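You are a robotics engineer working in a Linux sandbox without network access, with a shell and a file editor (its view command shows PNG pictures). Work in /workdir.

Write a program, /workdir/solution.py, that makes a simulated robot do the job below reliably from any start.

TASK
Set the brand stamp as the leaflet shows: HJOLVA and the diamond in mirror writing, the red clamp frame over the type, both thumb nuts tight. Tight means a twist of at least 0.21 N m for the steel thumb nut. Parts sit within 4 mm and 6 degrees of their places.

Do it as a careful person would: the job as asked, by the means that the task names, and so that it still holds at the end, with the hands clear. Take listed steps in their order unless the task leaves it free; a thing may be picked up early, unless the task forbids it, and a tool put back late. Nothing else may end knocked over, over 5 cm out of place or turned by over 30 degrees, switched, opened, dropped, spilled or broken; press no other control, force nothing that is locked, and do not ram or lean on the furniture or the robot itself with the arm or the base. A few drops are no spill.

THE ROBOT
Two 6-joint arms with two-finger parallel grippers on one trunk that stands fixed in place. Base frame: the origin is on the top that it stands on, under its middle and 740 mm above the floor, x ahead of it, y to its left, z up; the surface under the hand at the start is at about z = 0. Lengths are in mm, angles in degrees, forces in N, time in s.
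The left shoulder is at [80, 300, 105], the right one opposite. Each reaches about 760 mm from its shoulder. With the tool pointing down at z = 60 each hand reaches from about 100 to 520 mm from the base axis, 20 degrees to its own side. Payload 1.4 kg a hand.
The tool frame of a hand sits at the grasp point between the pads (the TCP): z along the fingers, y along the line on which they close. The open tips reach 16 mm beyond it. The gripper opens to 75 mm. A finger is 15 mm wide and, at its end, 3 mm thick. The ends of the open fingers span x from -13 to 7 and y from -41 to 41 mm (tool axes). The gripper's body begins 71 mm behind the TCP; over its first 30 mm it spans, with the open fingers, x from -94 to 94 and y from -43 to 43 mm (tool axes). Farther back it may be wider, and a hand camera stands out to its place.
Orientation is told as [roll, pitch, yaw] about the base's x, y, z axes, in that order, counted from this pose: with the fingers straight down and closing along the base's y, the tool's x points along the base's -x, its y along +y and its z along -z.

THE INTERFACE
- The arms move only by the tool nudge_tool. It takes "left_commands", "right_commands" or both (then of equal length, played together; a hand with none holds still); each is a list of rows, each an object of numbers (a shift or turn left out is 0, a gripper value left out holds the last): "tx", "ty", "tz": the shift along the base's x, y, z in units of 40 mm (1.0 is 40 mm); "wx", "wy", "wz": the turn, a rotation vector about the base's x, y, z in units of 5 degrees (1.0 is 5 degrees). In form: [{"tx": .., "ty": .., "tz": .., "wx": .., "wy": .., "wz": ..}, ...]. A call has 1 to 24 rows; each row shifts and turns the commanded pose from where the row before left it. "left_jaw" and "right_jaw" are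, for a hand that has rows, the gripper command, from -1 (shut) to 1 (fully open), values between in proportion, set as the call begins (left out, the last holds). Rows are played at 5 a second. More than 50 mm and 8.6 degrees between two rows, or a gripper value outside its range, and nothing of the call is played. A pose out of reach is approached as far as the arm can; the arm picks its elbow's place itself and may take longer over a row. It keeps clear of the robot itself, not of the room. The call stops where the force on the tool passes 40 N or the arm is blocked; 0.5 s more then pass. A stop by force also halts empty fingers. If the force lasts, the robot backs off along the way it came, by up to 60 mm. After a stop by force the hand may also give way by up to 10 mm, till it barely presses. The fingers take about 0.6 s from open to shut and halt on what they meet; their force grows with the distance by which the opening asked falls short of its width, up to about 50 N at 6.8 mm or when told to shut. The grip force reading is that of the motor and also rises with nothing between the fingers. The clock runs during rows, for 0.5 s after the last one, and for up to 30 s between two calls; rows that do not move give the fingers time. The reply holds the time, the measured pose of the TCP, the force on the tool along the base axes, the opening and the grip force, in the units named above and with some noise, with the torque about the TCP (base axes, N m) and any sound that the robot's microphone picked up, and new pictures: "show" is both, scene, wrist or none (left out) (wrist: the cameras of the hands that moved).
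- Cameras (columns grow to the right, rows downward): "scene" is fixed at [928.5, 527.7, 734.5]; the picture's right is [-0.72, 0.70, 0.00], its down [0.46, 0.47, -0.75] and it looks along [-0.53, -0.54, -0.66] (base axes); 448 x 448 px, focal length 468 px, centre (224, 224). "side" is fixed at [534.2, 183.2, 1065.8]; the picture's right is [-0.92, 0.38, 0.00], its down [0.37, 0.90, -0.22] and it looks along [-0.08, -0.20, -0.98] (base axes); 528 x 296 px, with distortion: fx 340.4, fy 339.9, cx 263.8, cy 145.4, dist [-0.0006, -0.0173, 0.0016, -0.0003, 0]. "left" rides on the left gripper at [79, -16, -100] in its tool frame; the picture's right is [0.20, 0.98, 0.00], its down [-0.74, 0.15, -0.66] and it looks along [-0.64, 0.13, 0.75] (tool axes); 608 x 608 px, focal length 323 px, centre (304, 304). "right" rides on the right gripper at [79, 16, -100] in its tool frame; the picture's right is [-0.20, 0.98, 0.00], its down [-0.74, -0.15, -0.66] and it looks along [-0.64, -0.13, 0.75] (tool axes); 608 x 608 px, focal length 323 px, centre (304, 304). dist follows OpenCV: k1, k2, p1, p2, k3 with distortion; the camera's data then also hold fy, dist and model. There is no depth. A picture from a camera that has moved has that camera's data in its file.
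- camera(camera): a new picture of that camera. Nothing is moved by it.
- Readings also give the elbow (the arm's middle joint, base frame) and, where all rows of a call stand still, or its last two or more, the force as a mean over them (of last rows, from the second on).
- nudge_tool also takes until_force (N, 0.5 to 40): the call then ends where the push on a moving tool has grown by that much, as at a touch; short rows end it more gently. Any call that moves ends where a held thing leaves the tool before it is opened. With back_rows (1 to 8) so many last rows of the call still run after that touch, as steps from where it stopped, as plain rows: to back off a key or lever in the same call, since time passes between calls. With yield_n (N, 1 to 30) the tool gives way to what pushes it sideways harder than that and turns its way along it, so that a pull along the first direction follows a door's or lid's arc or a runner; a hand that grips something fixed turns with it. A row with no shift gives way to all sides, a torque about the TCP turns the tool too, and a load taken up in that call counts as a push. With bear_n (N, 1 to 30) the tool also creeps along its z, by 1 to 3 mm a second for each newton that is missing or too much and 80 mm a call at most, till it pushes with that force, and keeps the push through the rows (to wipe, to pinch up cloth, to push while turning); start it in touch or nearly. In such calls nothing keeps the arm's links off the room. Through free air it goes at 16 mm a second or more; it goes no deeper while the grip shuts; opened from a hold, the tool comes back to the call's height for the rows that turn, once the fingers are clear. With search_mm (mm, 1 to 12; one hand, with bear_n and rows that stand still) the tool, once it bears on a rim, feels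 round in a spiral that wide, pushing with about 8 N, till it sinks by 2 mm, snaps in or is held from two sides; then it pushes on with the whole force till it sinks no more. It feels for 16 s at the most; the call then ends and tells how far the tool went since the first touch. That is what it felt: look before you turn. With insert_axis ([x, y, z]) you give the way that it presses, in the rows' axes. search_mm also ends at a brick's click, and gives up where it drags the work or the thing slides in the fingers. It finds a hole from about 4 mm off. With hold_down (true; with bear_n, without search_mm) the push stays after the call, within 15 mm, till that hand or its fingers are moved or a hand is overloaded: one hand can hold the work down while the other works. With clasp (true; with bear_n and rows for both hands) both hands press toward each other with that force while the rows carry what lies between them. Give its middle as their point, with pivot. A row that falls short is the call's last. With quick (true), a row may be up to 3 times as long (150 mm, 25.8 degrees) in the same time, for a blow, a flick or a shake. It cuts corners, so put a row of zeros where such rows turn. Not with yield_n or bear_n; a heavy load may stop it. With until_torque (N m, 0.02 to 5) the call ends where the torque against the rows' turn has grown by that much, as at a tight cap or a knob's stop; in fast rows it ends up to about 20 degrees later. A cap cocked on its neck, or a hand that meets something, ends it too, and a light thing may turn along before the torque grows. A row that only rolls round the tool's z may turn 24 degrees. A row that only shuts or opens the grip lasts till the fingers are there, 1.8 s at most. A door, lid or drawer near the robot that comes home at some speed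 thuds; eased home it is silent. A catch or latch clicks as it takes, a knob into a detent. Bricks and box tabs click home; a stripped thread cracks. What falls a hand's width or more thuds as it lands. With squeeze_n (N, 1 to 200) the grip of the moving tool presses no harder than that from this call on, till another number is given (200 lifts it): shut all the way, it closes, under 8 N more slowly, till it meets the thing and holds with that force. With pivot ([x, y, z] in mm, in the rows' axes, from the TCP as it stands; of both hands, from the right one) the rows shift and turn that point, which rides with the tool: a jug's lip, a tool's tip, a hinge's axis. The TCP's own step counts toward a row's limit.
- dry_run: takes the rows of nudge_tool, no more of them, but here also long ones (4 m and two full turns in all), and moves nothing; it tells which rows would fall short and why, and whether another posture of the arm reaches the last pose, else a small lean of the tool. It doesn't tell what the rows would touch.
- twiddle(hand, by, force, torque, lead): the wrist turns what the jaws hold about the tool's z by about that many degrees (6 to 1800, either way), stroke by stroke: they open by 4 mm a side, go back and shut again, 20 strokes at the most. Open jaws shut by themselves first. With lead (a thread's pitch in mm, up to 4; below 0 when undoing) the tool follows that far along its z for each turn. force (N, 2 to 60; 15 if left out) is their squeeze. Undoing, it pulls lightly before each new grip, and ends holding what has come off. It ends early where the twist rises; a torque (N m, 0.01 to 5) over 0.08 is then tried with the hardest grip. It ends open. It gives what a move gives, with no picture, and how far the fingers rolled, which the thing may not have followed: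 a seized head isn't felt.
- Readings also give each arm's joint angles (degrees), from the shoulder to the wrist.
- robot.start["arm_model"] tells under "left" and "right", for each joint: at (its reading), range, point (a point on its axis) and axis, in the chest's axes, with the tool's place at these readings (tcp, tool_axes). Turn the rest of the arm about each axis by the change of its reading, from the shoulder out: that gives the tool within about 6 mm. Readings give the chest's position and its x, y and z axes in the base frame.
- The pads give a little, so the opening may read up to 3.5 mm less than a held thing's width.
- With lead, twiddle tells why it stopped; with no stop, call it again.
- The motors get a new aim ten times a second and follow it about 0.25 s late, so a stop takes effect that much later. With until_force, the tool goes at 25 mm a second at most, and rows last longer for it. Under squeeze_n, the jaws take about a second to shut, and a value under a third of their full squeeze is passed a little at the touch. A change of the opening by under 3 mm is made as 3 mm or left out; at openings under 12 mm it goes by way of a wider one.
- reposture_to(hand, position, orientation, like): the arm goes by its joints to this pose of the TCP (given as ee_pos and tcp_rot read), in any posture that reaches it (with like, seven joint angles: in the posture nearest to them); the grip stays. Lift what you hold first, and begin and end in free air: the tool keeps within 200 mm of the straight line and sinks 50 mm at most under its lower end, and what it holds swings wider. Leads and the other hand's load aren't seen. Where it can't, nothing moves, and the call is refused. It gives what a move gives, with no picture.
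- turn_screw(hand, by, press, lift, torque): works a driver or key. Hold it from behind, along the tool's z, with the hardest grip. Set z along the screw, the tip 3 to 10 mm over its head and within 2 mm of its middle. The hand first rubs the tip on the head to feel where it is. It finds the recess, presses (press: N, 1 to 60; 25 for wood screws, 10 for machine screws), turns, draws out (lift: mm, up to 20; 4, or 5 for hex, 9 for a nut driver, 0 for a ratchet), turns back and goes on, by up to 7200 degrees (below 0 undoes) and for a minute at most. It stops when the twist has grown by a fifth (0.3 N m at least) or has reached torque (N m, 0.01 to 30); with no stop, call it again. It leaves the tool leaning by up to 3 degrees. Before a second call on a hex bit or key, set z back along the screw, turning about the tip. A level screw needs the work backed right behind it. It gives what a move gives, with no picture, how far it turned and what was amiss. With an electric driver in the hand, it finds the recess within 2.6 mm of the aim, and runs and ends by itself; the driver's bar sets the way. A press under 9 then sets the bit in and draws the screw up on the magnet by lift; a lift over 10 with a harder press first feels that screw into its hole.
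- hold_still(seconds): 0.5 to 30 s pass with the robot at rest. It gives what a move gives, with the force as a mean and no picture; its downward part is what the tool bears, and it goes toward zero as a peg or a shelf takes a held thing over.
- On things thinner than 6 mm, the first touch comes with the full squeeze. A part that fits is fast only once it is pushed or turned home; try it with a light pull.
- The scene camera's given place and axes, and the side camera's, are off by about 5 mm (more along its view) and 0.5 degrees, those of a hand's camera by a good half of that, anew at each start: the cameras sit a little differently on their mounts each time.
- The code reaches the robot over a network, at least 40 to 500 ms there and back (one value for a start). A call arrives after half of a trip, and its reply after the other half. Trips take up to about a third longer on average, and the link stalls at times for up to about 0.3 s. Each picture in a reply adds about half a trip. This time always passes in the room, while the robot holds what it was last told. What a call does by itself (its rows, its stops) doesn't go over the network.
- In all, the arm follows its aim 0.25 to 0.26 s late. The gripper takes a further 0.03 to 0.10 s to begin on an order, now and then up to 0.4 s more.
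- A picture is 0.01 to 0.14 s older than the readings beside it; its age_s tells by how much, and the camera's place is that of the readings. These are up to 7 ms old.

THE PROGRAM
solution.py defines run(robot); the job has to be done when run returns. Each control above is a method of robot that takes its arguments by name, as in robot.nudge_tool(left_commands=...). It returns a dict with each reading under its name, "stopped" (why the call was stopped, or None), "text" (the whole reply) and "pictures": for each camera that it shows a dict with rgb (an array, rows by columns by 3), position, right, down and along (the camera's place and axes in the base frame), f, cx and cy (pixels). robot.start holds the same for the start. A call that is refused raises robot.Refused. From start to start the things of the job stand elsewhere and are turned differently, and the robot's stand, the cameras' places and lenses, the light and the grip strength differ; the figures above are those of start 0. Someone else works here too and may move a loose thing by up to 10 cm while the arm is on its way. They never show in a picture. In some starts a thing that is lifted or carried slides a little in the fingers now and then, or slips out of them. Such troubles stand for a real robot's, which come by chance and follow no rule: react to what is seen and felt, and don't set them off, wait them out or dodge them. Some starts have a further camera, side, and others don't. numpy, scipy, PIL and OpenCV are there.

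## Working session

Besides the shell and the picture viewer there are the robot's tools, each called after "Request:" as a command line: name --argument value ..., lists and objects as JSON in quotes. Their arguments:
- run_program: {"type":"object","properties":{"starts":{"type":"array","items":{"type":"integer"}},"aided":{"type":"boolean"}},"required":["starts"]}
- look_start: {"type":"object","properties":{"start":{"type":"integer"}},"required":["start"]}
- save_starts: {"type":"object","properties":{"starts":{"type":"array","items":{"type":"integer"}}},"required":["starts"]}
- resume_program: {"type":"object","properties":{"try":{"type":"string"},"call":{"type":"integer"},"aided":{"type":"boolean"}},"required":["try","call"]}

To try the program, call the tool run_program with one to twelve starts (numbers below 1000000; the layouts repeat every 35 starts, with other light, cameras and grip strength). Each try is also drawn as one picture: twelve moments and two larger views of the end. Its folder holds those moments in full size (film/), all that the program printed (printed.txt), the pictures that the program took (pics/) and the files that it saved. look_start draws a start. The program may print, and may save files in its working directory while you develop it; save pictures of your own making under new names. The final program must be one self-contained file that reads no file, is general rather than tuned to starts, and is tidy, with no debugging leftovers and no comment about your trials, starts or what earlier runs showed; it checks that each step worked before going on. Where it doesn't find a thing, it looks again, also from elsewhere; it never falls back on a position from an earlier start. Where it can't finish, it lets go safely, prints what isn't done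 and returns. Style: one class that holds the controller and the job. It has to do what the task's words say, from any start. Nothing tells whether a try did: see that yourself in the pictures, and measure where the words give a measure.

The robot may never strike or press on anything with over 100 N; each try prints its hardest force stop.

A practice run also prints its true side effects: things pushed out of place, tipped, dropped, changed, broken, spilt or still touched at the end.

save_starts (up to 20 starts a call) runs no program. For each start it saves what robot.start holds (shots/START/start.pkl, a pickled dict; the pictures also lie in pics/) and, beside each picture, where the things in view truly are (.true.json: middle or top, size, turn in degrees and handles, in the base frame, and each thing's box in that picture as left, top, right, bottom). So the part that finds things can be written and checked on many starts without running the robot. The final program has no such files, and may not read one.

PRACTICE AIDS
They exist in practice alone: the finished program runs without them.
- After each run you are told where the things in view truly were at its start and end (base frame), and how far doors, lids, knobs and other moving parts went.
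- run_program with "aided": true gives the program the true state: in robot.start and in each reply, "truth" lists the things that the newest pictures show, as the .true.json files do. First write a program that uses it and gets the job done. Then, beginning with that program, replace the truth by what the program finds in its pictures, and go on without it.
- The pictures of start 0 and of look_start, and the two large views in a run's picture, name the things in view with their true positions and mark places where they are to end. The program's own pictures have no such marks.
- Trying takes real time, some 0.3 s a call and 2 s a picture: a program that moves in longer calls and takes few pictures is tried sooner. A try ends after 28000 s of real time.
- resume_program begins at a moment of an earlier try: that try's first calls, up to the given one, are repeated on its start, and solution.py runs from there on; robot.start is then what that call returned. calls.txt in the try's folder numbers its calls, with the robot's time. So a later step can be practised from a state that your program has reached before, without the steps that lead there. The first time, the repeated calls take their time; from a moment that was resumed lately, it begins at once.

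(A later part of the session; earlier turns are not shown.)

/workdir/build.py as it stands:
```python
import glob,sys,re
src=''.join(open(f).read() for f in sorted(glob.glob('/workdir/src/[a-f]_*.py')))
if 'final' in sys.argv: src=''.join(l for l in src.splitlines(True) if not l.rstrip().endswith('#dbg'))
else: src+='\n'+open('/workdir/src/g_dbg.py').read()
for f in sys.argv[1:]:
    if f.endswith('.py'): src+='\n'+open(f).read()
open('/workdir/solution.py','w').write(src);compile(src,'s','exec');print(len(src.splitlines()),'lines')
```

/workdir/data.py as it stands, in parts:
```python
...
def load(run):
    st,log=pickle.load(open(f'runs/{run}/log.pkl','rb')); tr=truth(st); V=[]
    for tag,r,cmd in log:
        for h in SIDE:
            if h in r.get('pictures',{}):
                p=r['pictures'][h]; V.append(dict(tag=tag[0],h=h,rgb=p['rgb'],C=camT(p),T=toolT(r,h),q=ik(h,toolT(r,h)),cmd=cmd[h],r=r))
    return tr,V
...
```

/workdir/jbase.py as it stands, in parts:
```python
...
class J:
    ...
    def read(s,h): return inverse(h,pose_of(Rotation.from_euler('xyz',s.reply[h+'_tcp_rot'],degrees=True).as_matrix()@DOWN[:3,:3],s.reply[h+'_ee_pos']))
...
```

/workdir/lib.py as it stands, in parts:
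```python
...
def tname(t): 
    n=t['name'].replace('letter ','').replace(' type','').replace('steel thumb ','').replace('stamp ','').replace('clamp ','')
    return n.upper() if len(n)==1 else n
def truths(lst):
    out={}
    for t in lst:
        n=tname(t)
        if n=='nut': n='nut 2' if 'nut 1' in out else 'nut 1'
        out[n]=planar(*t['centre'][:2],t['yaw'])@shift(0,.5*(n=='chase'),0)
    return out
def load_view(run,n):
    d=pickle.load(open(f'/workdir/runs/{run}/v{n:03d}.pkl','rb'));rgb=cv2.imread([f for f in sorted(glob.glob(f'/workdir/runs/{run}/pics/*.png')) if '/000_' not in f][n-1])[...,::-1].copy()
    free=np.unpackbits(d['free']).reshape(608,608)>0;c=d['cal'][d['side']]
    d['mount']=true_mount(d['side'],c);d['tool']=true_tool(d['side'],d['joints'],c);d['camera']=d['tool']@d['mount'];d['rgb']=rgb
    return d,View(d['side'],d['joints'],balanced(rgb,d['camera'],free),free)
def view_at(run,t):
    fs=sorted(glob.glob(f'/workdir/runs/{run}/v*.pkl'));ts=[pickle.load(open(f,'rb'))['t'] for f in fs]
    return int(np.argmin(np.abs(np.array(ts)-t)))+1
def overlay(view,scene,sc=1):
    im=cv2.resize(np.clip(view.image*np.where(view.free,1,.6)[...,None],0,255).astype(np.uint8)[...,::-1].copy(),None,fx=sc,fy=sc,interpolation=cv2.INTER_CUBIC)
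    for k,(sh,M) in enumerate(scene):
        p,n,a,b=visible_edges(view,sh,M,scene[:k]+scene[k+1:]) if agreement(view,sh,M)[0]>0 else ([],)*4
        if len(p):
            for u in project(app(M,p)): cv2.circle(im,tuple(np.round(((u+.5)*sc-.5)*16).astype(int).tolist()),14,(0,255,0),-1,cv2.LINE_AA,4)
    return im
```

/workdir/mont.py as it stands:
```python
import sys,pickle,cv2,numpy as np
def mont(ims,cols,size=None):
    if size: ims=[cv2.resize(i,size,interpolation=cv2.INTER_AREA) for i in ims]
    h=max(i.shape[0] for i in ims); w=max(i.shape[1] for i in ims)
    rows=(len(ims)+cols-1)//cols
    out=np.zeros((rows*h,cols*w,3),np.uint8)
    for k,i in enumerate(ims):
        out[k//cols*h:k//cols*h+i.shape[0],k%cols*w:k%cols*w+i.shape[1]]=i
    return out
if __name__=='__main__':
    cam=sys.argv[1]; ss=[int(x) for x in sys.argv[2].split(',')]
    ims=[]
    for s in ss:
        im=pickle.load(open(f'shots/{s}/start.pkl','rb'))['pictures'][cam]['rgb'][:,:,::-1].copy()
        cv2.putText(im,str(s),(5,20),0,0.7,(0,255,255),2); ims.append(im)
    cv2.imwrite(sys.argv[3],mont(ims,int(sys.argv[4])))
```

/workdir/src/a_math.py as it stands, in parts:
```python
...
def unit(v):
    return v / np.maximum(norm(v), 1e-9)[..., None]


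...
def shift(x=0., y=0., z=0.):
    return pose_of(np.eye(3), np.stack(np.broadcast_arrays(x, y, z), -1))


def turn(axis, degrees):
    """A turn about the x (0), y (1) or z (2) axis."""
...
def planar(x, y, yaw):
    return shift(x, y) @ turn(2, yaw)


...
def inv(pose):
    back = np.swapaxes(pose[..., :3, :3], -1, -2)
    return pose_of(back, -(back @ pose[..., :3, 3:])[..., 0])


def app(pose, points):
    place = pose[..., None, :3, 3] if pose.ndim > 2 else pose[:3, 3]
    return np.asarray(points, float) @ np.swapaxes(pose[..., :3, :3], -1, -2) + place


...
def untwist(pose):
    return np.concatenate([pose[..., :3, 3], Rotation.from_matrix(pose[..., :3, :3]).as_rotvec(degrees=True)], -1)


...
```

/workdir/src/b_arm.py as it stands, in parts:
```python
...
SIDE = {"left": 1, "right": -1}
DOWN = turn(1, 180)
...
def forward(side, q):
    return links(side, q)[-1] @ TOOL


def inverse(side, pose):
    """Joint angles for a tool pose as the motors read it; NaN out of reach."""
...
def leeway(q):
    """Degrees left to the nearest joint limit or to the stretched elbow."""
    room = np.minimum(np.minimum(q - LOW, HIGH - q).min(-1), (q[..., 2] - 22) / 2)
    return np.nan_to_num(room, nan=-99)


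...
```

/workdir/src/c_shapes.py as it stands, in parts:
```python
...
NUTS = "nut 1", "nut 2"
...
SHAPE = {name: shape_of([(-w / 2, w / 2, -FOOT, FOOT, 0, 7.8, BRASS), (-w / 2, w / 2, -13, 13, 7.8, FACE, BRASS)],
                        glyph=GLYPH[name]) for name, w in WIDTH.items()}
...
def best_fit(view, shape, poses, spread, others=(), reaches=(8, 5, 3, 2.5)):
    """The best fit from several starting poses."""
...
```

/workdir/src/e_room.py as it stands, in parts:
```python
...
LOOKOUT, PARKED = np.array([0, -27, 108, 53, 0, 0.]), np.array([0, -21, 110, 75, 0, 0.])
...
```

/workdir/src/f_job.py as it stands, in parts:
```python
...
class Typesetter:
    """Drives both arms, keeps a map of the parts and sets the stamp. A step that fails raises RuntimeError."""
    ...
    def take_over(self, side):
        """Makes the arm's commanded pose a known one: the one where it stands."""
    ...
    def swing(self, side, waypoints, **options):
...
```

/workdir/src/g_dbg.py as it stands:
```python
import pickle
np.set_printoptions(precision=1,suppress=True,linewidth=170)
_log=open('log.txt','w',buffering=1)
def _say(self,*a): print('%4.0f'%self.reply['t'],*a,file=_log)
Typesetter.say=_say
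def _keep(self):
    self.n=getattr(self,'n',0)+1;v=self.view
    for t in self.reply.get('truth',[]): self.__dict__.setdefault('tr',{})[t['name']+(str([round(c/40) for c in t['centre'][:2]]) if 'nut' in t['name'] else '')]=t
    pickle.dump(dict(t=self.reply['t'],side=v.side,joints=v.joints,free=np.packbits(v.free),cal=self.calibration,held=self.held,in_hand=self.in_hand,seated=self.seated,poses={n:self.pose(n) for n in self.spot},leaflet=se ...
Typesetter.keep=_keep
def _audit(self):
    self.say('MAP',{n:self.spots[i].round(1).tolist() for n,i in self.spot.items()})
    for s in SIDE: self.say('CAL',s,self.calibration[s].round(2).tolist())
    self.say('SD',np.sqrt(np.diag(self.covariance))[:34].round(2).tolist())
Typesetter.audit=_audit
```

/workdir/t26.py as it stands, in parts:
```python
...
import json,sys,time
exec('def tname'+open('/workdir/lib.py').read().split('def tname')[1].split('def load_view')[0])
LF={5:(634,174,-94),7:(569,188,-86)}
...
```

View /workdir/runs/015_start1/film.png

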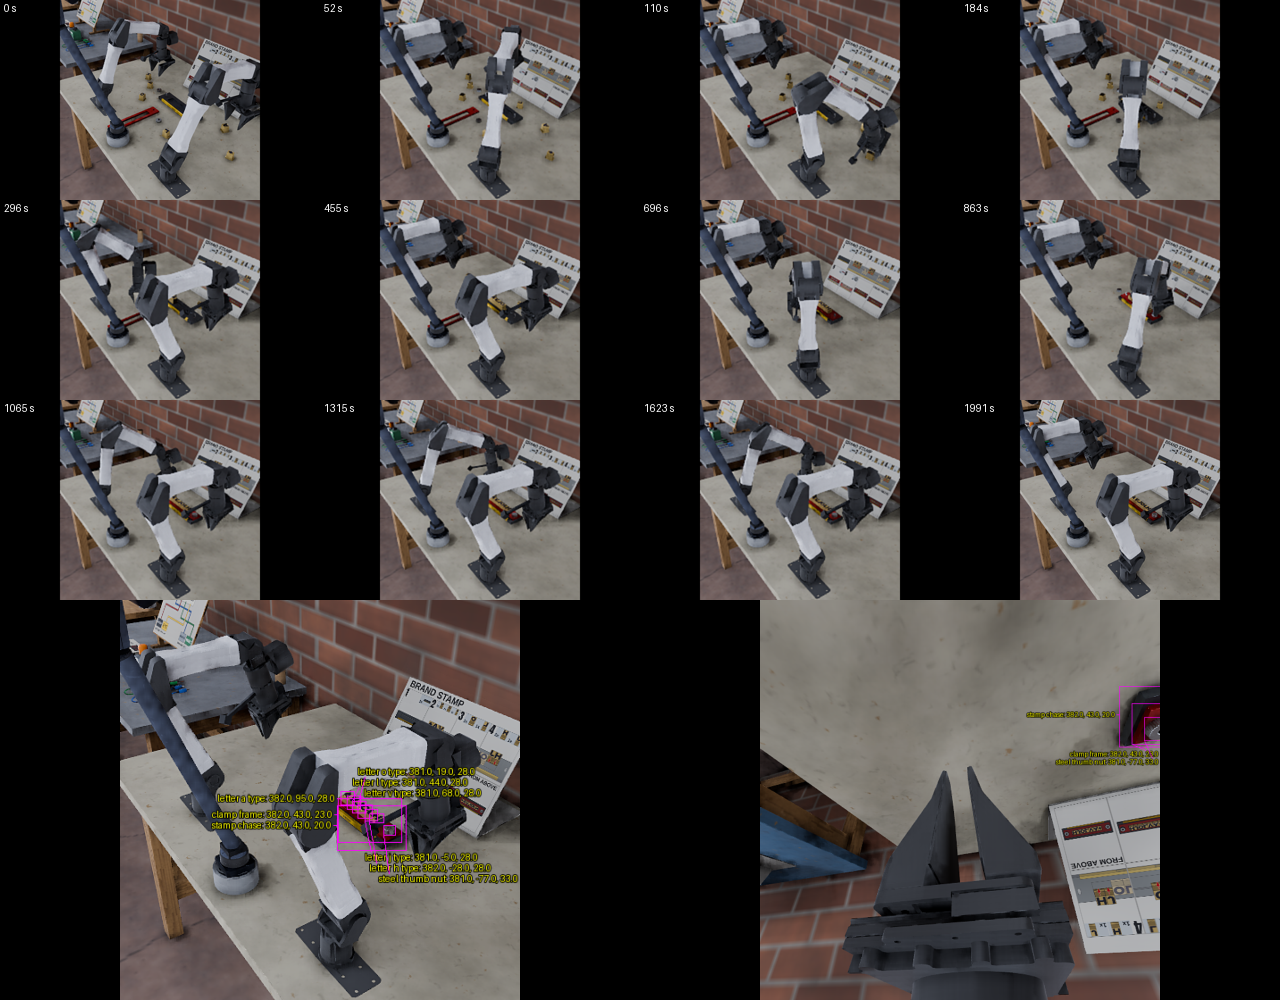

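```bash
cd /workdir && grep -n "STROKE\|stroke\|TROUBLE\|seat nut\|FIT nut\|  hover\|  down" runs/015_start1/log.txt | awk -F: '{$1="";print}' | awk '$1>690' | cut -c1-110 | head -120
```

```text
  707 FIT nut 1
  720   hover [120.3   0.5  44.8   0.4  -0.4  59.8]
  724   down [123.6  -3.4  37.1  -0.4  -0.5  59.9]
  729   down [123.6  -2.2  37.4  -0.2  -0.4  59.7]
  734   down [119.2   1.7  33.1   0.7   0.1  60. ]
  740   seat nut 1 [-1.   3.1 -2.9  0.9  0.3 -0. ] q 0.97 n 68
  743   seat nut 1 [-3.4  1.2 -2.8  1.1  0.9  0. ] q 0.95 n 66
  743 STROKE nut 1 16.9 ['right', 10, np.int64(576), np.int64(400)]
  768   stroke 0 26.9 30.5 [-0.1, 0.08, 0.04] [-0.9 -1.3  2.6  0.  -0.4 -0.5]
  788   stroke 1 26.9 30.9 [-0.14, 0.11, 0.06] [-2.3 -1.1 -1.4 -0.2 -0.5 -0.3]
  808   stroke 2 26.9 30.7 [-0.01, 0.02, 0.05] [-1.5 -1.4 -0.  -0.1 -0.7 -0.7]
  828   stroke 3 26.9 30.0 [-0.08, 0.15, 0.05] [-1.8 -0.7 -0.4 -0.1 -0.4 -0.5]
  846   stroke 4 26.8 30.5 [-0.1, 0.09, 0.06] [-1.5 -1.  -0.   0.  -0.3 -0.7]
  864   stroke 5 26.8 30.6 [-0.12, 0.15, 0.07] [-1.3 -1.   1.3  0.1 -0.3 -0.8]
  883   stroke 6 26.8 30.3 [-0.03, 0.12, 0.05] [-1.1 -0.9  0.6  0.1  0.  -1. ]
  903   stroke 7 26.7 30.2 [-0.15, 0.2, 0.06] [-2.  -1.4  2.4  0.  -0.3 -0.8]
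  922   stroke 8 26.8 30.9 [-0.12, 0.13, 0.05] [-2.9 -1.3  1.6 -0.1 -0.5 -0.7]
  940   stroke 9 26.7 30.9 [-0.14, 0.18, 0.08] [-1.4 -1.3  0.8 -0.2 -0.1 -0.7]
  959   stroke 10 26.8 30.7 [0.02, 0.08, 0.05] [-2.5 -0.9  0.5 -0.   0.2 -0.7]
  979   stroke 11 26.9 30.6 [-0.12, 0.16, 0.06] [-2.5 -1.   3.2  0.  -0.1 -1. ]
  999   stroke 12 26.8 29.1 [0.0, 0.03, 0.34] [-2.7 -1.   1.  -0.3 -0.2 -2.7]
 1017   stroke 13 26.8 29.8 [0.01, -0.02, 0.35] [-2.3 -1.1  0.9 -0.4 -0.2 -2.7]
 1027   seat nut 1 [ 1.8  1.3 -2.3 -0.8  0.3 -0. ] q 1.00 n 40
 1050 FIT nut 2
 1063   hover [-120.1   -0.5   43.4    0.     0.1   80.1]
 1066   down [-121.2    0.5   33.8    0.2    0.    80.2]
 1072   seat nut 2 [-0.   2.  -1.9 -1.3  2.6  0.1] q 0.89 n 64
 1072 STROKE nut 2 17.2 ['left', 10, np.int64(520), np.int64(344)]
 1095   stroke 0 26.7 30.7 [0.13, 0.14, 0.07] [-1.  -0.3  1.8  0.3 -1.4 -0.5]
 1113   stroke 1 26.8 30.9 [0.1, 0.21, 0.09] [-2.8 -0.2 -0.7 -0.  -2.  -0.4]
 1131   stroke 2 26.7 30.9 [0.07, 0.13, 0.05] [-2.9  0.  -2.1  0.1 -2.  -0.4]
 1149   stroke 3 26.8 29.9 [0.1, 0.21, 0.07] [-3.7  0.2 -1.5  0.  -2.2 -0.4]
 1166   stroke 4 26.9 30.4 [0.13, 0.15, 0.09] [-2.8  0.1 -0.4  0.3 -2.  -0.2]
 1184   stroke 5 26.9 30.7 [0.1, 0.18, 0.06] [-3.2 -0.2  0.2  0.4 -2.1 -0.1]
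 1202   stroke 6 27.0 30.8 [0.09, 0.13, 0.04] [-3.2  0.2 -1.3  0.2 -1.8 -0.5]
 1220   stroke 7 27.0 31.0 [0.09, 0.21, 0.05] [-3.1  0.1 -1.   0.1 -1.9 -0.5]
 1238   stroke 8 26.9 30.1 [0.07, 0.21, 0.06] [-2.3 -0.2 -3.9 -0.  -1.8 -0.5]
 1256   stroke 9 26.9 30.0 [0.1, 0.18, 0.04] [-2.9 -0.3 -0.8  0.3 -2.  -0.5]
 1274   stroke 10 26.8 30.3 [0.06, 0.19, 0.06] [-2.5 -0.3 -2.5  0.1 -1.5 -0.4]
 1292   stroke 11 26.7 30.3 [0.08, 0.17, 0.05] [-3.7 -0.1 -4.3 -0.  -1.8 -0.4]
 1310 TROUBLE the left arm was stopped  stopped in row 18 (left hand)  the held thing left the tool; the comma
 1315 STROKE nut 2 17.2 ['left', 10, np.int64(520), np.int64(344)]
 1336 TROUBLE the left arm was stopped  stopped in row 24 (left hand)  the held thing left the tool; the comma
 1341 STROKE nut 2 17.2 ['left', 10, np.int64(520), np.int64(344)]
 1365   stroke 0 27.0 28.9 [0.0, 0.03, 0.36] [ 9.1 -1.5  1.9 -0.1  1.5 -2.7]
 1383   stroke 1 27.0 29.0 [0.03, -0.03, 0.27] [ 1.2 -0.6  0.6 -0.4 -0.5 -2.2]
 1403   stroke 2 26.9 31.6 [0.04, -0.04, 0.27] [ 1.3 -0.  -0.6 -0.4 -0.1 -2.5]
 1420   stroke 3 27.0 29.0 [0.01, -0.06, 0.23] [ 0.9 -0.3  0.3 -0.1 -0.5 -2.4]
 1437   stroke 4 27.0 30.9 [0.05, -0.04, 0.32] [-0.4 -0.4  1.3 -0.1 -0.4 -2.4]
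 1454   stroke 5 27.0 30.9 [0.03, -0.04, 0.3] [-0.6 -0.2  1.4 -0.1 -0.3 -2.3]
 1473   stroke 6 27.0 31.8 [0.05, -0.03, 0.28] [ 1.7 -0.4 -1.4 -0.5  0.  -2.5]
 1491   stroke 7 27.0 30.4 [0.07, -0.02, 0.29] [ 1.7 -0.3 -1.4 -0.6  0.1 -2.4]
 1508   stroke 8 27.0 30.8 [0.02, -0.05, 0.28] [ 1.4 -0.6 -1.7 -0.7 -0.1 -2.4]
 1525   stroke 9 27.0 31.2 [0.02, -0.05, 0.26] [ 1.8 -0.4 -2.2 -0.7 -0.1 -2.3]
 1543   stroke 10 27.0 31.4 [0.03, 0.0, 0.3] [ 0.4 -0.3  0.4 -0.4 -0.1 -2.4]
 1562   stroke 11 27.0 31.2 [0.01, -0.03, 0.27] [ 0.3 -0.1  0.8 -0.3 -0.4 -2.2]
 1582   stroke 12 27.0 31.3 [0.04, -0.03, 0.26] [-0.1 -0.3  1.5 -0.2 -0.7 -2.2]
 1598   stroke 13 27.0 30.3 [0.04, -0.02, 0.32] [-0.3 -0.2  2.  -0.2 -0.5 -2.5]
 1616   stroke 14 27.0 30.9 [0.03, 0.01, 0.3] [ 1.6 -0.6 -0.2 -0.6  0.1 -2.4]
 1636   stroke 15 27.0 31.0 [0.04, -0.02, 0.29] [ 0.5 -0.2  0.4 -0.5 -0.1 -2.7]
 1655   stroke 16 27.0 30.9 [0.02, -0.02, 0.29] [-0.5 -0.2  1.7 -0.4 -0.3 -2.3]
 1675   stroke 17 27.0 30.3 [-0.01, -0.04, 0.35] [ 0.2 -0.3  1.1 -0.4 -0.3 -2.7]
 1694   stroke 18 27.0 31.0 [0.03, 0.0, 0.34] [-1.1 -0.5  1.6 -0.3 -0.2 -2.4]
 1702 TROUBLE the nut 2 does not come tight
 1707 STROKE nut 2 17.2 ['left', 10, np.int64(520), np.int64(344)]
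 1729 TROUBLE the left arm was stopped  stopped in row 24 (left hand)  the held thing left the tool; the comma
 1734 STROKE nut 2 17.2 ['left', 10, np.int64(520), np.int64(344)]
 1756   stroke 0 27.0 27.4 [0.12, 0.01, 0.27] [ 1.2 -0.6  2.9 -0.3 -0.2 -2.3]
 1774   stroke 1 27.0 29.5 [0.04, -0.04, 0.32] [ 0.6 -0.6  2.5  0.1 -0.4 -2.5]
 1793   stroke 2 27.0 30.9 [0.02, -0.03, 0.36] [ 1.6 -0.8 -0.6 -0.5 -0.3 -2.7]
 1813   stroke 3 27.0 30.8 [0.04, -0.05, 0.33] [ 0.1 -0.1  0.6 -0.1 -0.6 -2.6]
 1830   stroke 4 27.0 30.9 [0.06, -0.04, 0.4] [ 0.6 -0.2 -0.1 -0.1 -0.3 -2.9]
 1846 TROUBLE the left arm was stopped  stopped in row 22 (left hand)  the held thing left the tool; the comma
 1852 STROKE nut 2 17.2 ['left', 10, np.int64(520), np.int64(344)]
 1874   stroke 0 27.0 30.6 [0.13, 0.04, 0.42] [-0.  -0.7  3.1 -0.2 -0.7 -2.8]
 1892   stroke 1 27.0 31.4 [0.04, -0.03, 0.37] [ 1.1 -0.6  0.3 -0.5 -0.2 -3. ]
 1910   stroke 2 27.0 31.1 [0.03, 0.0, 0.41] [ 2.7 -0.5 -1.4 -0.4  0.  -2.9]
 1926   stroke 3 26.8 45.6 [0.03, 0.01, 0.58] [ 3.1 -0.8 -1.8 -0.7  0.2 -3.9]
 1946   stroke 4 26.8 46.3 [0.04, 0.01, 0.51] [ 0.9 -0.5  0.  -0.5 -0.4 -3.9]
 1963   stroke 5 26.7 52.1 [0.01, -0.02, 0.62] [-0.1 -0.4  1.1 -0.4 -0.6 -3.9]
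 1979   stroke 6 26.7 51.8 [0.02, -0.05, 0.57] [-0.1 -0.3  1.8 -0.4 -0.7 -4.1]
 1985   seat nut 2 [-0.4 -0.2 -1.2 -0.2 -0.5  0.1] q 1.00 n 39
```

```bash
cd /workdir && grep -B12 -A6 "TROUBLE the fingers did not get hold of the J" runs/015_start1/log.txt | cut -c1-150; echo ---; grep -A22 "PLAN J" runs/015_start12/log.txt | head -30 | cut -c1-150; echo ---; grep -A22 "PLAN V" runs/015_start8/log.txt | head -40 | cut -c1-150; grep -h "CAL\|MAP" runs/015_start12/log.txt runs/015_start8/log.txt | cut -c1-400
```

```text
 450 look left
 450   saw J q 1.00 n 58 s 13 
 450   saw chase q 0.90 n 181 s 11 
 450   chase [0.7 1.8 1.1] 0.05 181
 450   seat O [-2.7  0.2 -2.8  0.5 -0.   0. ] q 1.00 n 62
 450 PLAN J 11.4 right [ -3.8   0.   32.4   0.  -20.    0. ] 0.0 [np.float64(50.0), False]
 460 look right
 460   no nut 1 q 0.69 n 52 [1.  0.5]
 460   saw J q 1.00 n 83 s 11 
 460   saw chase q 0.94 n 64 s 2 
 468   pre [ 0.9 -0.8  0.2  0.2  0.   0.3]
 470   shut 0.0
 470 TROUBLE the fingers did not get hold of the J
 480 look right
 480   no nut 1 q 0.63 n 52 [1.  0.5]
 480   saw J q 1.00 n 62 s inf [463.7 -59.9  -4.2  -0.5   0.6  29.6]
 480   saw chase q 0.94 n 218 s 13 
 480 PLAN J 10.5 right [ -3.8   0.   32.4   0.  -20.    0. ] 0.0 [np.float64(50.0), False]
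 484 look right
---
 409 PLAN J 10.1 left [  0.   0.  31.  -0.  -0. -90.] 0.0 [np.float64(44.0), False]
 416 look left
 416   saw J q 1.00 n 71 s 4 
 416   saw chase q 1.00 n 42 s 1 
 416   saw frame q 1.00 n 77 s 1 
 424   pre [  1.6  -2.4 -40.6   0.9   1.5  -0.1]
 424 TROUBLE the fingers did not get down beside the J
 428 PLAN J 10.1 left [  0.   0.  31.  -0.  -0. -90.] 0.0 [np.float64(44.0), False]
 430 TROUBLE the left arm did not arrive
 432 PLAN J 10.1 left [  0.   0.  31.  -0.  -0. -90.] 0.0 [np.float64(44.0), False]
 434 look left
 434   no chase q 1.00 n 38 [0.1 0.8]
 434   saw J q 1.00 n 70 s 4 
 434   saw frame q 1.00 n 77 s 5 
 443   pre [  3.5  -0.8 -39.4  -0.1   2.3   0.5]
 443 TROUBLE the fingers did not get down beside the J
 447 PLAN J 10.1 left [  0.   0.  31.  -0.  -0. -90.] 0.0 [np.float64(44.0), False]
 449 TROUBLE the left arm did not arrive
 451 PLAN J 10.1 left [  0.   0.  31.  -0.  -0. -90.] 0.0 [np.float64(44.0), False]
 453 look left
 453   no chase q 1.00 n 39 [0.2 0.8]
 453   saw J q 1.00 n 70 s 1 
 453   saw frame q 1.00 n 77 s 2 
 462   pre [  1.5   0.8 -39.8   0.3   1.2  -0.5]
 462 TROUBLE the fingers did not get down beside the J
 466 PLAN J 10.1 left [  0.   0.  31.  -0.  -0. -90.] 0.0 [np.float64(44.0), False]
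 468 TROUBLE the left arm did not arrive
 470 PLAN J 10.1 left [  0.   0.  31.  -0.  -0. -90.] 0.0 [np.float64(44.0), False]
 472 look left
 472   no chase q 1.00 n 39 [0.1 0.8]
---
 329 PLAN V 5.3 left [-0.  0. 31.  0. -0.  0.] 0.0 [np.float64(50.0), True]
 340 look left
 340   no V q 0.98 n 92 [1.  0.4]
 340   no nut 1 q 0.83 n 54 [1.  0.8]
 340   no nut 1 q 0.52 n 52 [1.  0.9]
 340   saw O q 0.86 n 70 s 6 
 340   saw nut 1 q 0.93 n 54 s 10 
 340   no V q 0.98 n 93 [1.  0.4]
 344 look left
 344   no V q 0.93 n 76 [1.  0.4]
 344   saw H q 0.95 n 41 s 2 
 344   saw frame q 0.98 n 64 s 1 
 344   saw nut 1 q 0.98 n 52 s 1 
 348 look left
 348   no frame q 0.91 n 11 [0.1 1. ]
 348   no nut 1 q 0.66 n 53 [1.  0.7]
 348   saw V q 0.93 n 68 s 5 
 348   saw H q 1.00 n 41 s 4 
 348   saw nut 1 q 0.98 n 52 s 17 
 348 PLAN V 4.8 left [-0.  0. 31.  0. -0.  0.] 0.0 [np.float64(50.0), True]
 353 look left
 353   no V q 0.96 n 92 [1.  0.4]
 353   no nut 1 q 0.83 n 54 [1.  0.8]
 353   saw nut 1 q 0.96 n 54 s 1 
 353   no V q 0.96 n 92 [1.  0.4]
 357 look left
 357   no V q 0.93 n 76 [1.  0.4]
 357   no nut 1 q 0.54 n 52 [1.  0.9]
 357   saw H q 0.95 n 41 s 2 
 357   saw frame q 0.98 n 62 s 1 
 357   saw nut 1 q 0.94 n 52 s 0 
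 361 look left
 361   no frame q 0.91 n 11 [0.1 1. ]
 361   no nut 1 q 0.68 n 53 [1.  0.8]
 361   saw H q 0.97 n 40 s 3 
 361   saw V q 0.97 n 71 s 2 
 361   saw nut 1 q 0.90 n 52 s 16 
 361 PLAN V 4.8 left [-0.  0. 31.  0. -0.  0.] 0.0 [np.float64(50.0), True]
 366 look left
 366   no V q 0.91 n 92 [1.  0.4]
 114 MAP {'V': [586.4, 142.4, -123.3], 'L': [497.1, 55.7, -156.5], 'diamond': [264.9, -69.2, 145.7], 'chase': [404.1, 98.0, -139.2], 'frame': [318.7, 148.5, 41.7], 'nut 1': [450.7, 273.0, 0.1], 'nut 2': [157.4, -58.8, -0.6], 'H': [606.1, 232.5, 96.2], 'J': [185.1, 249.5, 54.0], 'O': [454.4, 356.2, 115.8], 'A': [247.0, 185.8, 83.3]}
 114 CAL left [0.75, 0.32, -0.52, -5.28, -3.93, 1.39, -21.87, 5.56, 5.17, 0.07, -0.6, 0.98, -3.02, 1.89, 0.22, 0.1, 0.05]
 114 CAL right [0.58, 0.56, -0.03, -1.27, -0.39, 0.56, -3.12, -1.75, 0.54, -0.13, -0.95, -0.73, 1.26, 1.6, 0.11, -0.11, -0.06]
 236 MAP {'L': [401.1, -140.8, 47.1], 'V': [280.1, 364.9, -102.3], 'frame': [362.7, 42.2, 108.4], 'nut 1': [370.9, 360.8, -2.6], 'chase': [171.1, 29.3, -109.6], 'A': [499.4, -281.7, 152.9], 'nut 2': [180.6, -241.5, 0.1], 'diamond': [311.7, -224.0, -53.6], 'J': [374.0, -218.4, 117.7], 'H': [341.6, 219.1, 59.3], 'O': [168.4, 390.6, 131.6]}
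 236 CAL left [-0.55, 0.13, 0.04, 3.97, 1.53, -0.13, 18.7, -0.62, -4.32, 0.05, -0.84, 1.0, 0.93, -5.61, -0.1, 0.01, 0.01]
 236 CAL right [-0.06, 0.45, 0.13, 1.65, 0.46, -2.25, 10.22, -0.12, -1.17, -0.06, -1.0, 1.56, -1.37, 1.54, -0.06, -0.1, -0.16]
```

```bash
cd /workdir && cat > s.py <<'E'
# s.py run t1 t2 ... : montage of the wrist pictures nearest to these times, with the believed poses drawn
exec(open('/workdir/lib.py').read())
args=sys.argv[1:];ims=[];raw='raw' in args;args=[a for a in args if a!='raw'];sc=1.
for a in args:
    if '_start' in a: run=a;continue
    if a.startswith('x'): sc=float(a[1:]);continue
    n=view_at(run,float(a));d,v=load_view(run,n);back=inv(d['camera'])
    scene=[(SHAPE[k],back@p) for k,p in d['poses'].items()]+[(SHAPE[k],back@d['poses']['chase']@p) for k,p in d['seated'].items()]
    if d['held']: scene.append((SHAPE[d['held']],inv(d['mount'])@d['in_hand']))
    im=d['rgb'][...,::-1].copy() if raw else overlay(v,scene)
    cv2.putText(im,'%s %d'%(run,d['t']),(5,20),0,.6,(0,0,255),2);ims.append(cv2.resize(im,None,fx=sc,fy=sc,interpolation=cv2.INTER_AREA))
c=min(len(ims),int(1300/ims[0].shape[1]) or 1)
while len(ims)%c: ims.append(ims[0]*0)
cv2.imwrite('v/a.png',np.vstack([np.hstack(ims[i:i+c]) for i in range(0,len(ims),c)]))
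E
rm -f v/a.png; python3 s.py raw 015_start8 340 015_start6 520 647 625; sed -n '/^ *4[0-9][0-9]/p' runs/015_start12/calls.txt | head -5; head -c 600 runs/015_start12/calls.txt; ls runs/015_start12 runs/015_start12/film | head -30
```

```text
1 0.8 s reposture_to
2 1.6 s reposture_to
3 2.4 s nudge_tool
4 3.2 s nudge_tool
5 6.1 s nudge_tool
6 6.9 s nudge_tool
7 9.8 s nudge_tool
8 10.6 s nudge_tool
9 13.0 s nudge_tool
10 14.3 s nudge_tool
11 17.2 s nudge_tool
12 19.6 s nudge_tool
13 23.8 s nudge_tool
14 24.6 s nudge_tool
15 28.4 s nudge_tool
16 29.2 s nudge_tool
17 33.5 s nudge_tool
18 34.3 s nudge_tool
19 40.2 s nudge_tool
20 43.6 s nudge_tool
21 44.4 s nudge_tool
22 48.4 s nudge_tool
23 49.1 s nudge_tool
24 55.1 s nudge_tool
25 55.9 s nudge_tool
26 59.5 s nudge_tool
27 62.4 s nudge_tool
28 63.1 s nudge_tool
29 66.7 s nudge_tool
30 runs/015_start12:
calls.txt
film
film.png
log.txt
pics
printed.txt
solution.py
v001.pkl
v002.pkl
v003.pkl
v004.pkl
v005.pkl
v006.pkl
v007.pkl
v008.pkl
v009.pkl
v010.pkl
v011.pkl
v012.pkl
v013.pkl
v014.pkl
v015.pkl
v016.pkl
v017.pkl
v018.pkl
v019.pkl
v020.pkl
v021.pkl
v022.pkl
```

View /workdir/v/a.png

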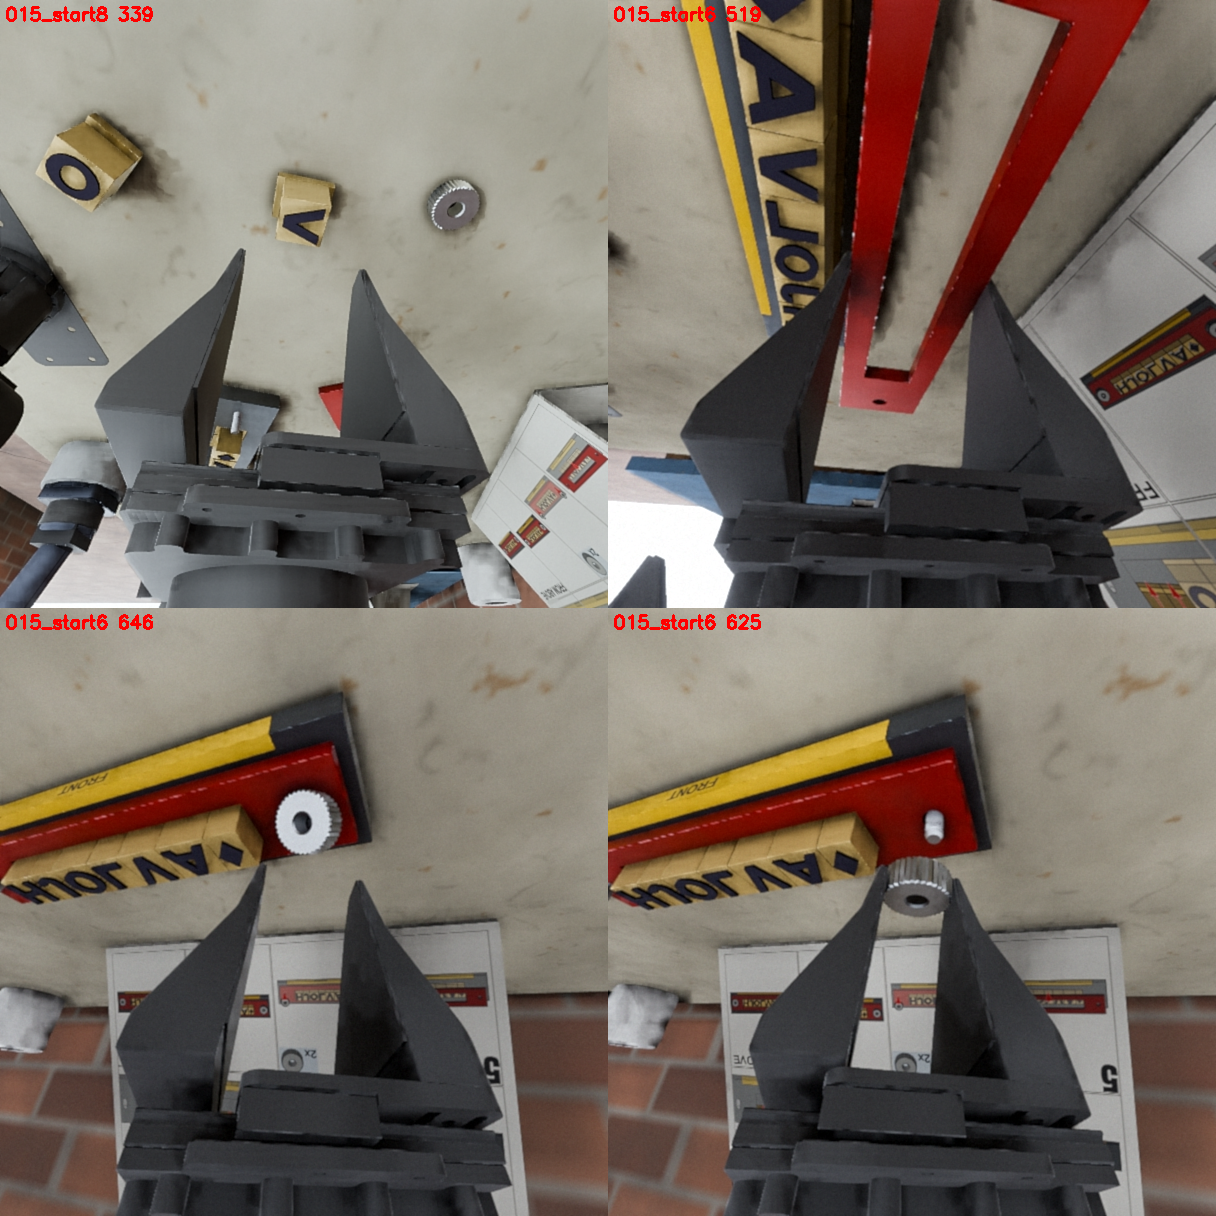

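```bash
cd /workdir && cat > t30.py <<'E'
# relative error (held part against the chase) in hover pictures, against the truth
exec(open('/workdir/lib.py').read())
for run in sys.argv[1:]:
  for n in range(1,len(glob.glob(f'runs/{run}/v*.pkl'))+1):
    d=pickle.load(open(f'runs/{run}/v{n:03d}.pkl','rb'))
    if not d['held'] or not d['truth']: continue
    d,v=load_view(run,n);h=d['held'];back=inv(d['camera'])
    T=[t for t in d['truth'] if tname(t)==h.split()[0]];C=[t for t in d['truth'] if tname(t)=='chase']
    if not T or not C: continue
    t=max(T,key=lambda t:t['centre'][2]);ch=d['poses']['chase']
    sc=[(SHAPE[k],back@ch@p) for k,p in d['seated'].items()]
    f=best_fit(v,SHAPE[h],[inv(d['mount'])@shift(x,0,z)@d['in_hand'] for x,z in ((0,0),(0,5),(5,0),(-5,0))],[5,2,5,2,2,2] if h in NUTS else [6,6,6,3,5,3],sc+[(SHAPE['chase'],back@ch)])
    g=best_fit(v,SHAPE['chase'],[back@ch],[2,2,2,.6,.6,.6],sc+[(SHAPE[h],f.pose)],(4,2.5))
    if not g: continue
    P=d['camera']@f.pose;G=d['camera']@g.pose;mid=app(P,SHAPE[h].middle);mid0=app(d['tool']@d['in_hand'],SHAPE[h].middle)
    TC=truths(C)['chase'];loc=app(inv(ch),mid)*[1,0,0]+[0,0,18]
    e=mid-t['centre'];ec=app(G,loc)-app(TC,loc);ray=unit(mid-d['camera'][:3,3]);rel=e-ec
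    print(run[4:],'%4d'%d['t'],h.ljust(7),d['side'][0],'part',e.round(1),'chase',ec.round(1),'rel',rel.round(1),'along ray %.1f'%(rel@ray),'prior',(mid0-t['centre']-ec).round(1))
E
python3 t30.py 015_start6 015_start1 015_start12 015_start8; python3 -c "
import pickle;d=pickle.load(open('/workdir/runs/015_start6/v030.pkl','rb'));print(d['truth'][:2])"
```

```text
start6   94 diamond r part [ 0.5  1.8 -0.1] chase [-0.4  0.5  1.3] rel [ 1.   1.3 -1.4] along ray 1.9 prior [-0.8  3.5 -6.2]
start6  152 A       r part [ 1.   2.  -0.6] chase [0.  0.  0.6] rel [ 1.   2.  -1.3] along ray 2.4 prior [-0.9  1.9 -2.2]
start6  209 V       l part [-1.3 -1.9 -0.3] chase [-1.  -0.   1.4] rel [-0.4 -1.8 -1.6] along ray 2.5 prior [ 0.4 -0.3 -1.7]
start6  249 V       l part [ 0.2 -1.1  0.2] chase [-0.2 -0.1  1.8] rel [ 0.5 -1.1 -1.6] along ray 1.9 prior [ 0.2 -2.1 -1.7]
start6  299 L       r part [ 0.1  2.  -0.9] chase [-0.4 -0.2  1.3] rel [ 0.5  2.2 -2.2] along ray 3.1 prior [-0.2  0.7 -3.5]
start6  360 O       l part [ 0.7 -1.1 -0.8] chase [-0.6  0.4  1. ] rel [ 1.3 -1.5 -1.7] along ray 2.4 prior [ 1.  -2.  -1.3]
start6  411 J       r part [ 0.7  1.7 -0.3] chase [-0.1  0.   1.1] rel [ 0.8  1.7 -1.4] along ray 2.3 prior [ 0.1  0.6 -0.6]
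start6  466 H       l part [ 0.3 -0.1  0.9] chase [-0.5  0.5  1.6] rel [ 0.8 -0.6 -0.6] along ray 1.0 prior [ 0.7 -1.2 -2.1]
start6  519 frame   l part [ 0.7  1.2 -0.2] chase [-0.8 -1.3 -1. ] rel [1.4 2.5 0.8] along ray -2.1 prior [ 1.6  2.3 -0.4]
start6  526 frame   l part [ 0.2 -1.4 -1.7] chase [-0.7  0.7 -0.1] rel [ 0.9 -2.1 -1.6] along ray 1.7 prior [ 0.5 -1.5 -0.2]
start6  536 frame   l part [-0.5 -0.3 -0.9] chase [-0.8 -0.1  0.2] rel [ 0.3 -0.2 -1.2] along ray 1.0 prior [ 0.6 -0.1 -1.4]
start6  589 nut 1   l part [ 0.8 -1.  -1.5] chase [-0.9 -0.6 -0.4] rel [ 1.7 -0.4 -1.1] along ray 2.1 prior [ 0.5 -0.3 -1.6]
start6  625 nut 1   l part [ 4.1 -1.1 -3.7] chase [-0.6  0.3 -0.5] rel [ 4.7 -1.4 -3.3] along ray 5.9 prior [ 1.8 -0.2 -1.3]
start1  123 diamond r part [ 0.2  0.3 -0.3] chase [-0.6 -0.2  1. ] rel [ 0.7  0.5 -1.3] along ray 1.1 prior [ 0.5  0.8 -2.8]
start1  175 A       r part [ 0.2  1.3 -0.3] chase [-1.  -0.1  1.2] rel [ 1.2  1.4 -1.5] along ray 2.1 prior [ 0.9  1.  -0.7]
start1  213 A       r part [ 0.3  0.1 -0.7] chase [-0.3 -0.8  0.4] rel [ 0.6  0.8 -1.1] along ray 1.3 prior [ 0.5  1.6 -1. ]
start1  268 V       l part [-0.   0.5 -0.2] chase [-0.4 -0.3  0.1] rel [ 0.4  0.9 -0.2] along ray 0.8 prior [0.7 1.2 0.5]
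start1  304 V       l part [-0.8 -1.3  0.5] chase [-1.1  0.1  1.7] rel [ 0.4 -1.4 -1.1] along ray 1.8 prior [ 0.7 -1.4 -2.5]
start1  357 L       l part [-0.8  0.4 -0.2] chase [-1.3  0.5  1.4] rel [ 0.5 -0.  -1.6] along ray 1.0 prior [ 0.8 -1.1 -2.5]
start1  418 O       l part [-0.6 -0.4 -0.2] chase [-1.5  0.2  1.6] rel [ 1.  -0.6 -1.8] along ray 1.7 prior [ 1.1 -2.2 -1.9]
start1  502 J       r part [ 0.2 -0.3  0.6] chase [-0.2 -0.8 -0.5] rel [0.4 0.4 1.1] along ray -0.6 prior [-0.6  1.1  0.4]
start1  541 J       l part [-0.1 -0.7  0.2] chase [-0.9  0.8  1.4] rel [ 0.8 -1.4 -1.2] along ray 2.0 prior [ 1.  -1.9 -0.4]
start1  597 H       l part [-1.2 -1.4 -0.8] chase [-2.   0.1  1. ] rel [ 0.8 -1.4 -1.7] along ray 2.1 prior [ 0.9 -2.3 -1.3]
start1  653 frame   r part [-0.3 -0.1 -1.2] chase [-1.4 -0.5 -0.3] rel [ 1.1  0.4 -0.9] along ray 1.0 prior [ 1.1 -0.8 -1.4]
start1  710 nut 1   r part [ 2.7 -0.9 -2.2] chase [-0.7 -1.4 -0.6] rel [ 3.3  0.5 -1.6] along ray 3.6 prior [ 0.3 -0.4 -1.2]
start1 1053 nut 2   l part [-0.1 -0.6 -0.7] chase [-0.8 -0.4 -0.4] rel [ 0.7 -0.2 -0.2] along ray 0.7 prior [ 0.5 -0.   0.3]
start12  134 diamond l part [0.6 2.  1.2] chase [-0.3  0.3  2. ] rel [ 1.   1.7 -0.7] along ray 2.0 prior [-0.8  0.8 -0.9]
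start12  189 A       l part [-1.6  0.4 -1.6] chase [-2.   1.   1.6] rel [ 0.4 -0.6 -3.2] along ray 3.2 prior [ 1.7  0.4 -3.5]
start12  238 V       l part [-3.3 -1.  -0.8] chase [-4.7  1.4 -0.4] rel [ 1.4 -2.5 -0.4] along ray 2.7 prior [ 0.  -0.6 -1.2]
start12  275 V       r part [-1.7  3.2  0.6] chase [-1.5  3.4  0.9] rel [-0.2 -0.2 -0.3] along ray -0.2 prior [ 0.6 -0.1  0.2]
start12  325 L       r part [-1.6  1.8 -0.2] chase [-0.9  2.7  0.7] rel [-0.7 -0.9 -0.9] along ray -0.8 prior [-0.5 -1.3  0.2]
start12  383 O       l part [ 0.6  0.4 -1. ] chase [0.7 1.6 1.7] rel [-0.1 -1.3 -2.7] along ray 2.9 prior [ 0.3 -0.8 -2.2]
start8  265 diamond r part [-0.7 -0.5  1. ] chase [-1.1 -0.9  1.4] rel [ 0.4  0.5 -0.3] along ray 0.7 prior [ 1.2  1.5 -2.2]
start8  308 A       r part [ 0.4  1.2 -0.3] chase [-0.3  0.1  1.3] rel [ 0.7  1.1 -1.5] along ray 1.9 prior [ 0.5  1.1 -0.9]
[{'name': 'stamp chase', 'centre': [380.0, 50.0, 20.0], 'size': [284.0, 76.0, 39.0], 'yaw': -90.0, 'tilt': 0, 'foot_top_z': [0.0, 39.0]}, {'name': 'diamond type', 'centre': [380.0, 126.0, 28.0], 'size': [18.0, 34.0, 36.0], 'yaw': 90.0, 'tilt': 0, 'foot_top_z': [10.0, 46.0]}]
```

```bash
cd /workdir && cat > x2.py <<'E'
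def run(robot):
    j=Typesetter(robot)
    for s in SIDE: j.take_over(s)
    rng=np.random.default_rng(1);out=[]
    side='left'
    j.swing('right',[PARKED]);j.swing('left',[np.array([0,10,80,85,0,0.])])
    while len(out)<260:
        sw,r,z=rng.uniform(-100,60),rng.uniform(90,260),rng.choice([20,35,70,100,150])
        tool=planar(60,300,sw)@shift(r,0,z)@turn(2,rng.uniform(-120,120))@turn(1,-rng.choice([-40,-30,-20,-10,0,0,10,20]))@DOWN
        q=inverse(side,tool)
        if leeway(q)<2: continue
        cur=forward(side,j.aim[side]);mid=forward(side,np.r_[q[0],10,80,85,0,q[5]])
        T=np.array([cur,mid,tool])
        rows=np.c_[np.diff(T[:,:3,3],axis=0)/40,untwist(T[1:]@inv(T[:-1]))[:,3:]/5]
        r=robot.dry_run(left_commands=[dict(zip(("tx","ty","tz","wx","wy","wz"),row)) for row in rows.tolist()])
        out.append((q,r['text']))
    pickle.dump(out,open('dry.pkl','wb'))
E
python3 build.py x2.py
```

```text
1707 lines
```

Request:
run_program --starts '[12]' --aided true

```text
start 12: the program ran to its end; ended at 27 s after 264 calls; force stops 0; side effects: none; picture: runs/016_start12/film.png
truly, at the start (base frame, mm): stamp chase middle [406.0, 97.0, 20.0], turned -138.0 degrees; diamond type middle [269.0, -71.0, 18.0], turned -34.0 degrees; letter a type middle [248.0, 183.0, 18.0], turned 84.0 degrees; letter v type middle [587.0, 144.0, 18.0], turned -123.0 degrees; letter l type middle [500.0, 57.0, 18.0], turned -156.0 degrees; letter o type middle [452.0, 355.0, 18.0], turned 117.0 degrees; letter j type middle [184.0, 246.0, 18.0], turned 55.0 degrees; letter h type middle [605.0, 234.0, 18.0], turned -83.0 degrees; clamp frame middle [320.0, 147.0, 5.0], turned -137.0 degrees; steel thumb nut middle [450.0, 272.0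, 6.0], turned 88.0 degrees; steel thumb nut middle [162.0, -63.0, 6.0], turned -169.0 degrees; trial roll middle [276.0, -488.0, 49.0], turned -175.0 degrees; leaflet middle [577.0, -84.0, 133.0], turned -137.0 degrees
truly, at the end (base frame, mm): stamp chase middle [406.0, 97.0, 20.0], turned -138.0 degrees; diamond type middle [269.0, -71.0, 18.0], turned -34.0 degrees; letter a type middle [248.0, 183.0, 18.0], turned 84.0 degrees; letter v type middle [587.0, 144.0, 18.0], turned -123.0 degrees; letter l type middle [500.0, 57.0, 18.0], turned -156.0 degrees; letter o type middle [452.0, 355.0, 18.0], turned 117.0 degrees; letter j type middle [184.0, 246.0, 18.0], turned 55.0 degrees; letter h type middle [605.0, 234.0, 18.0], turned -83.0 degrees; clamp frame middle [320.0, 147.0, 5.0], turned -137.0 degrees; steel thumb nut middle [450.0, 272.0, 6.0], turned 88.0 degrees; steel thumb nut middle [162.0, -63.0, 6.0], turned -169.0 degrees; trial roll middle [276.0, -488.0, 49.0], turned -175.0 degrees; leaflet middle [577.0, -84.0, 133.0], turned -137.0 degrees
```

```bash
cd /workdir && cat > t31.py <<'E'
exec(open('/workdir/lib.py').read())
import re,collections
D=pickle.load(open('runs/016_start12/dry.pkl','rb'))
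c=collections.Counter(re.sub(r'[-\d.]+','#',t)[:260] for q,t in D)
for k,v in c.most_common(6): print(v,k.replace('\n',' | '))
E
python3 t31.py
```

```text
209 every row is in reach
20 left hand would fall short: row # (row #: the arm would meet the robot's body; short by # mm and # degrees; no clear posture reaches the last pose from here; it does with the tool turned by [#, #, #] degrees about the base axes)
12 left hand would fall short: row # (row #: the arm would meet the robot's body; short by # mm and # degrees; no clear posture reaches the last pose from here)
5 left hand would fall short: row #, # (row #: the arm would meet the robot's body; short by # mm and # degrees; another posture of the arm reaches the last pose)
5 left hand would fall short: row #, # (row #: the arm would meet the robot's body; short by # mm and # degrees; no clear posture reaches the last pose from here)
4 left hand would fall short: row #, # (row #: the arm would meet the robot's body; short by # mm and # degrees; no clear posture reaches the last pose from here; it does with the tool turned by [#, #, #] degrees about the base axes)
```

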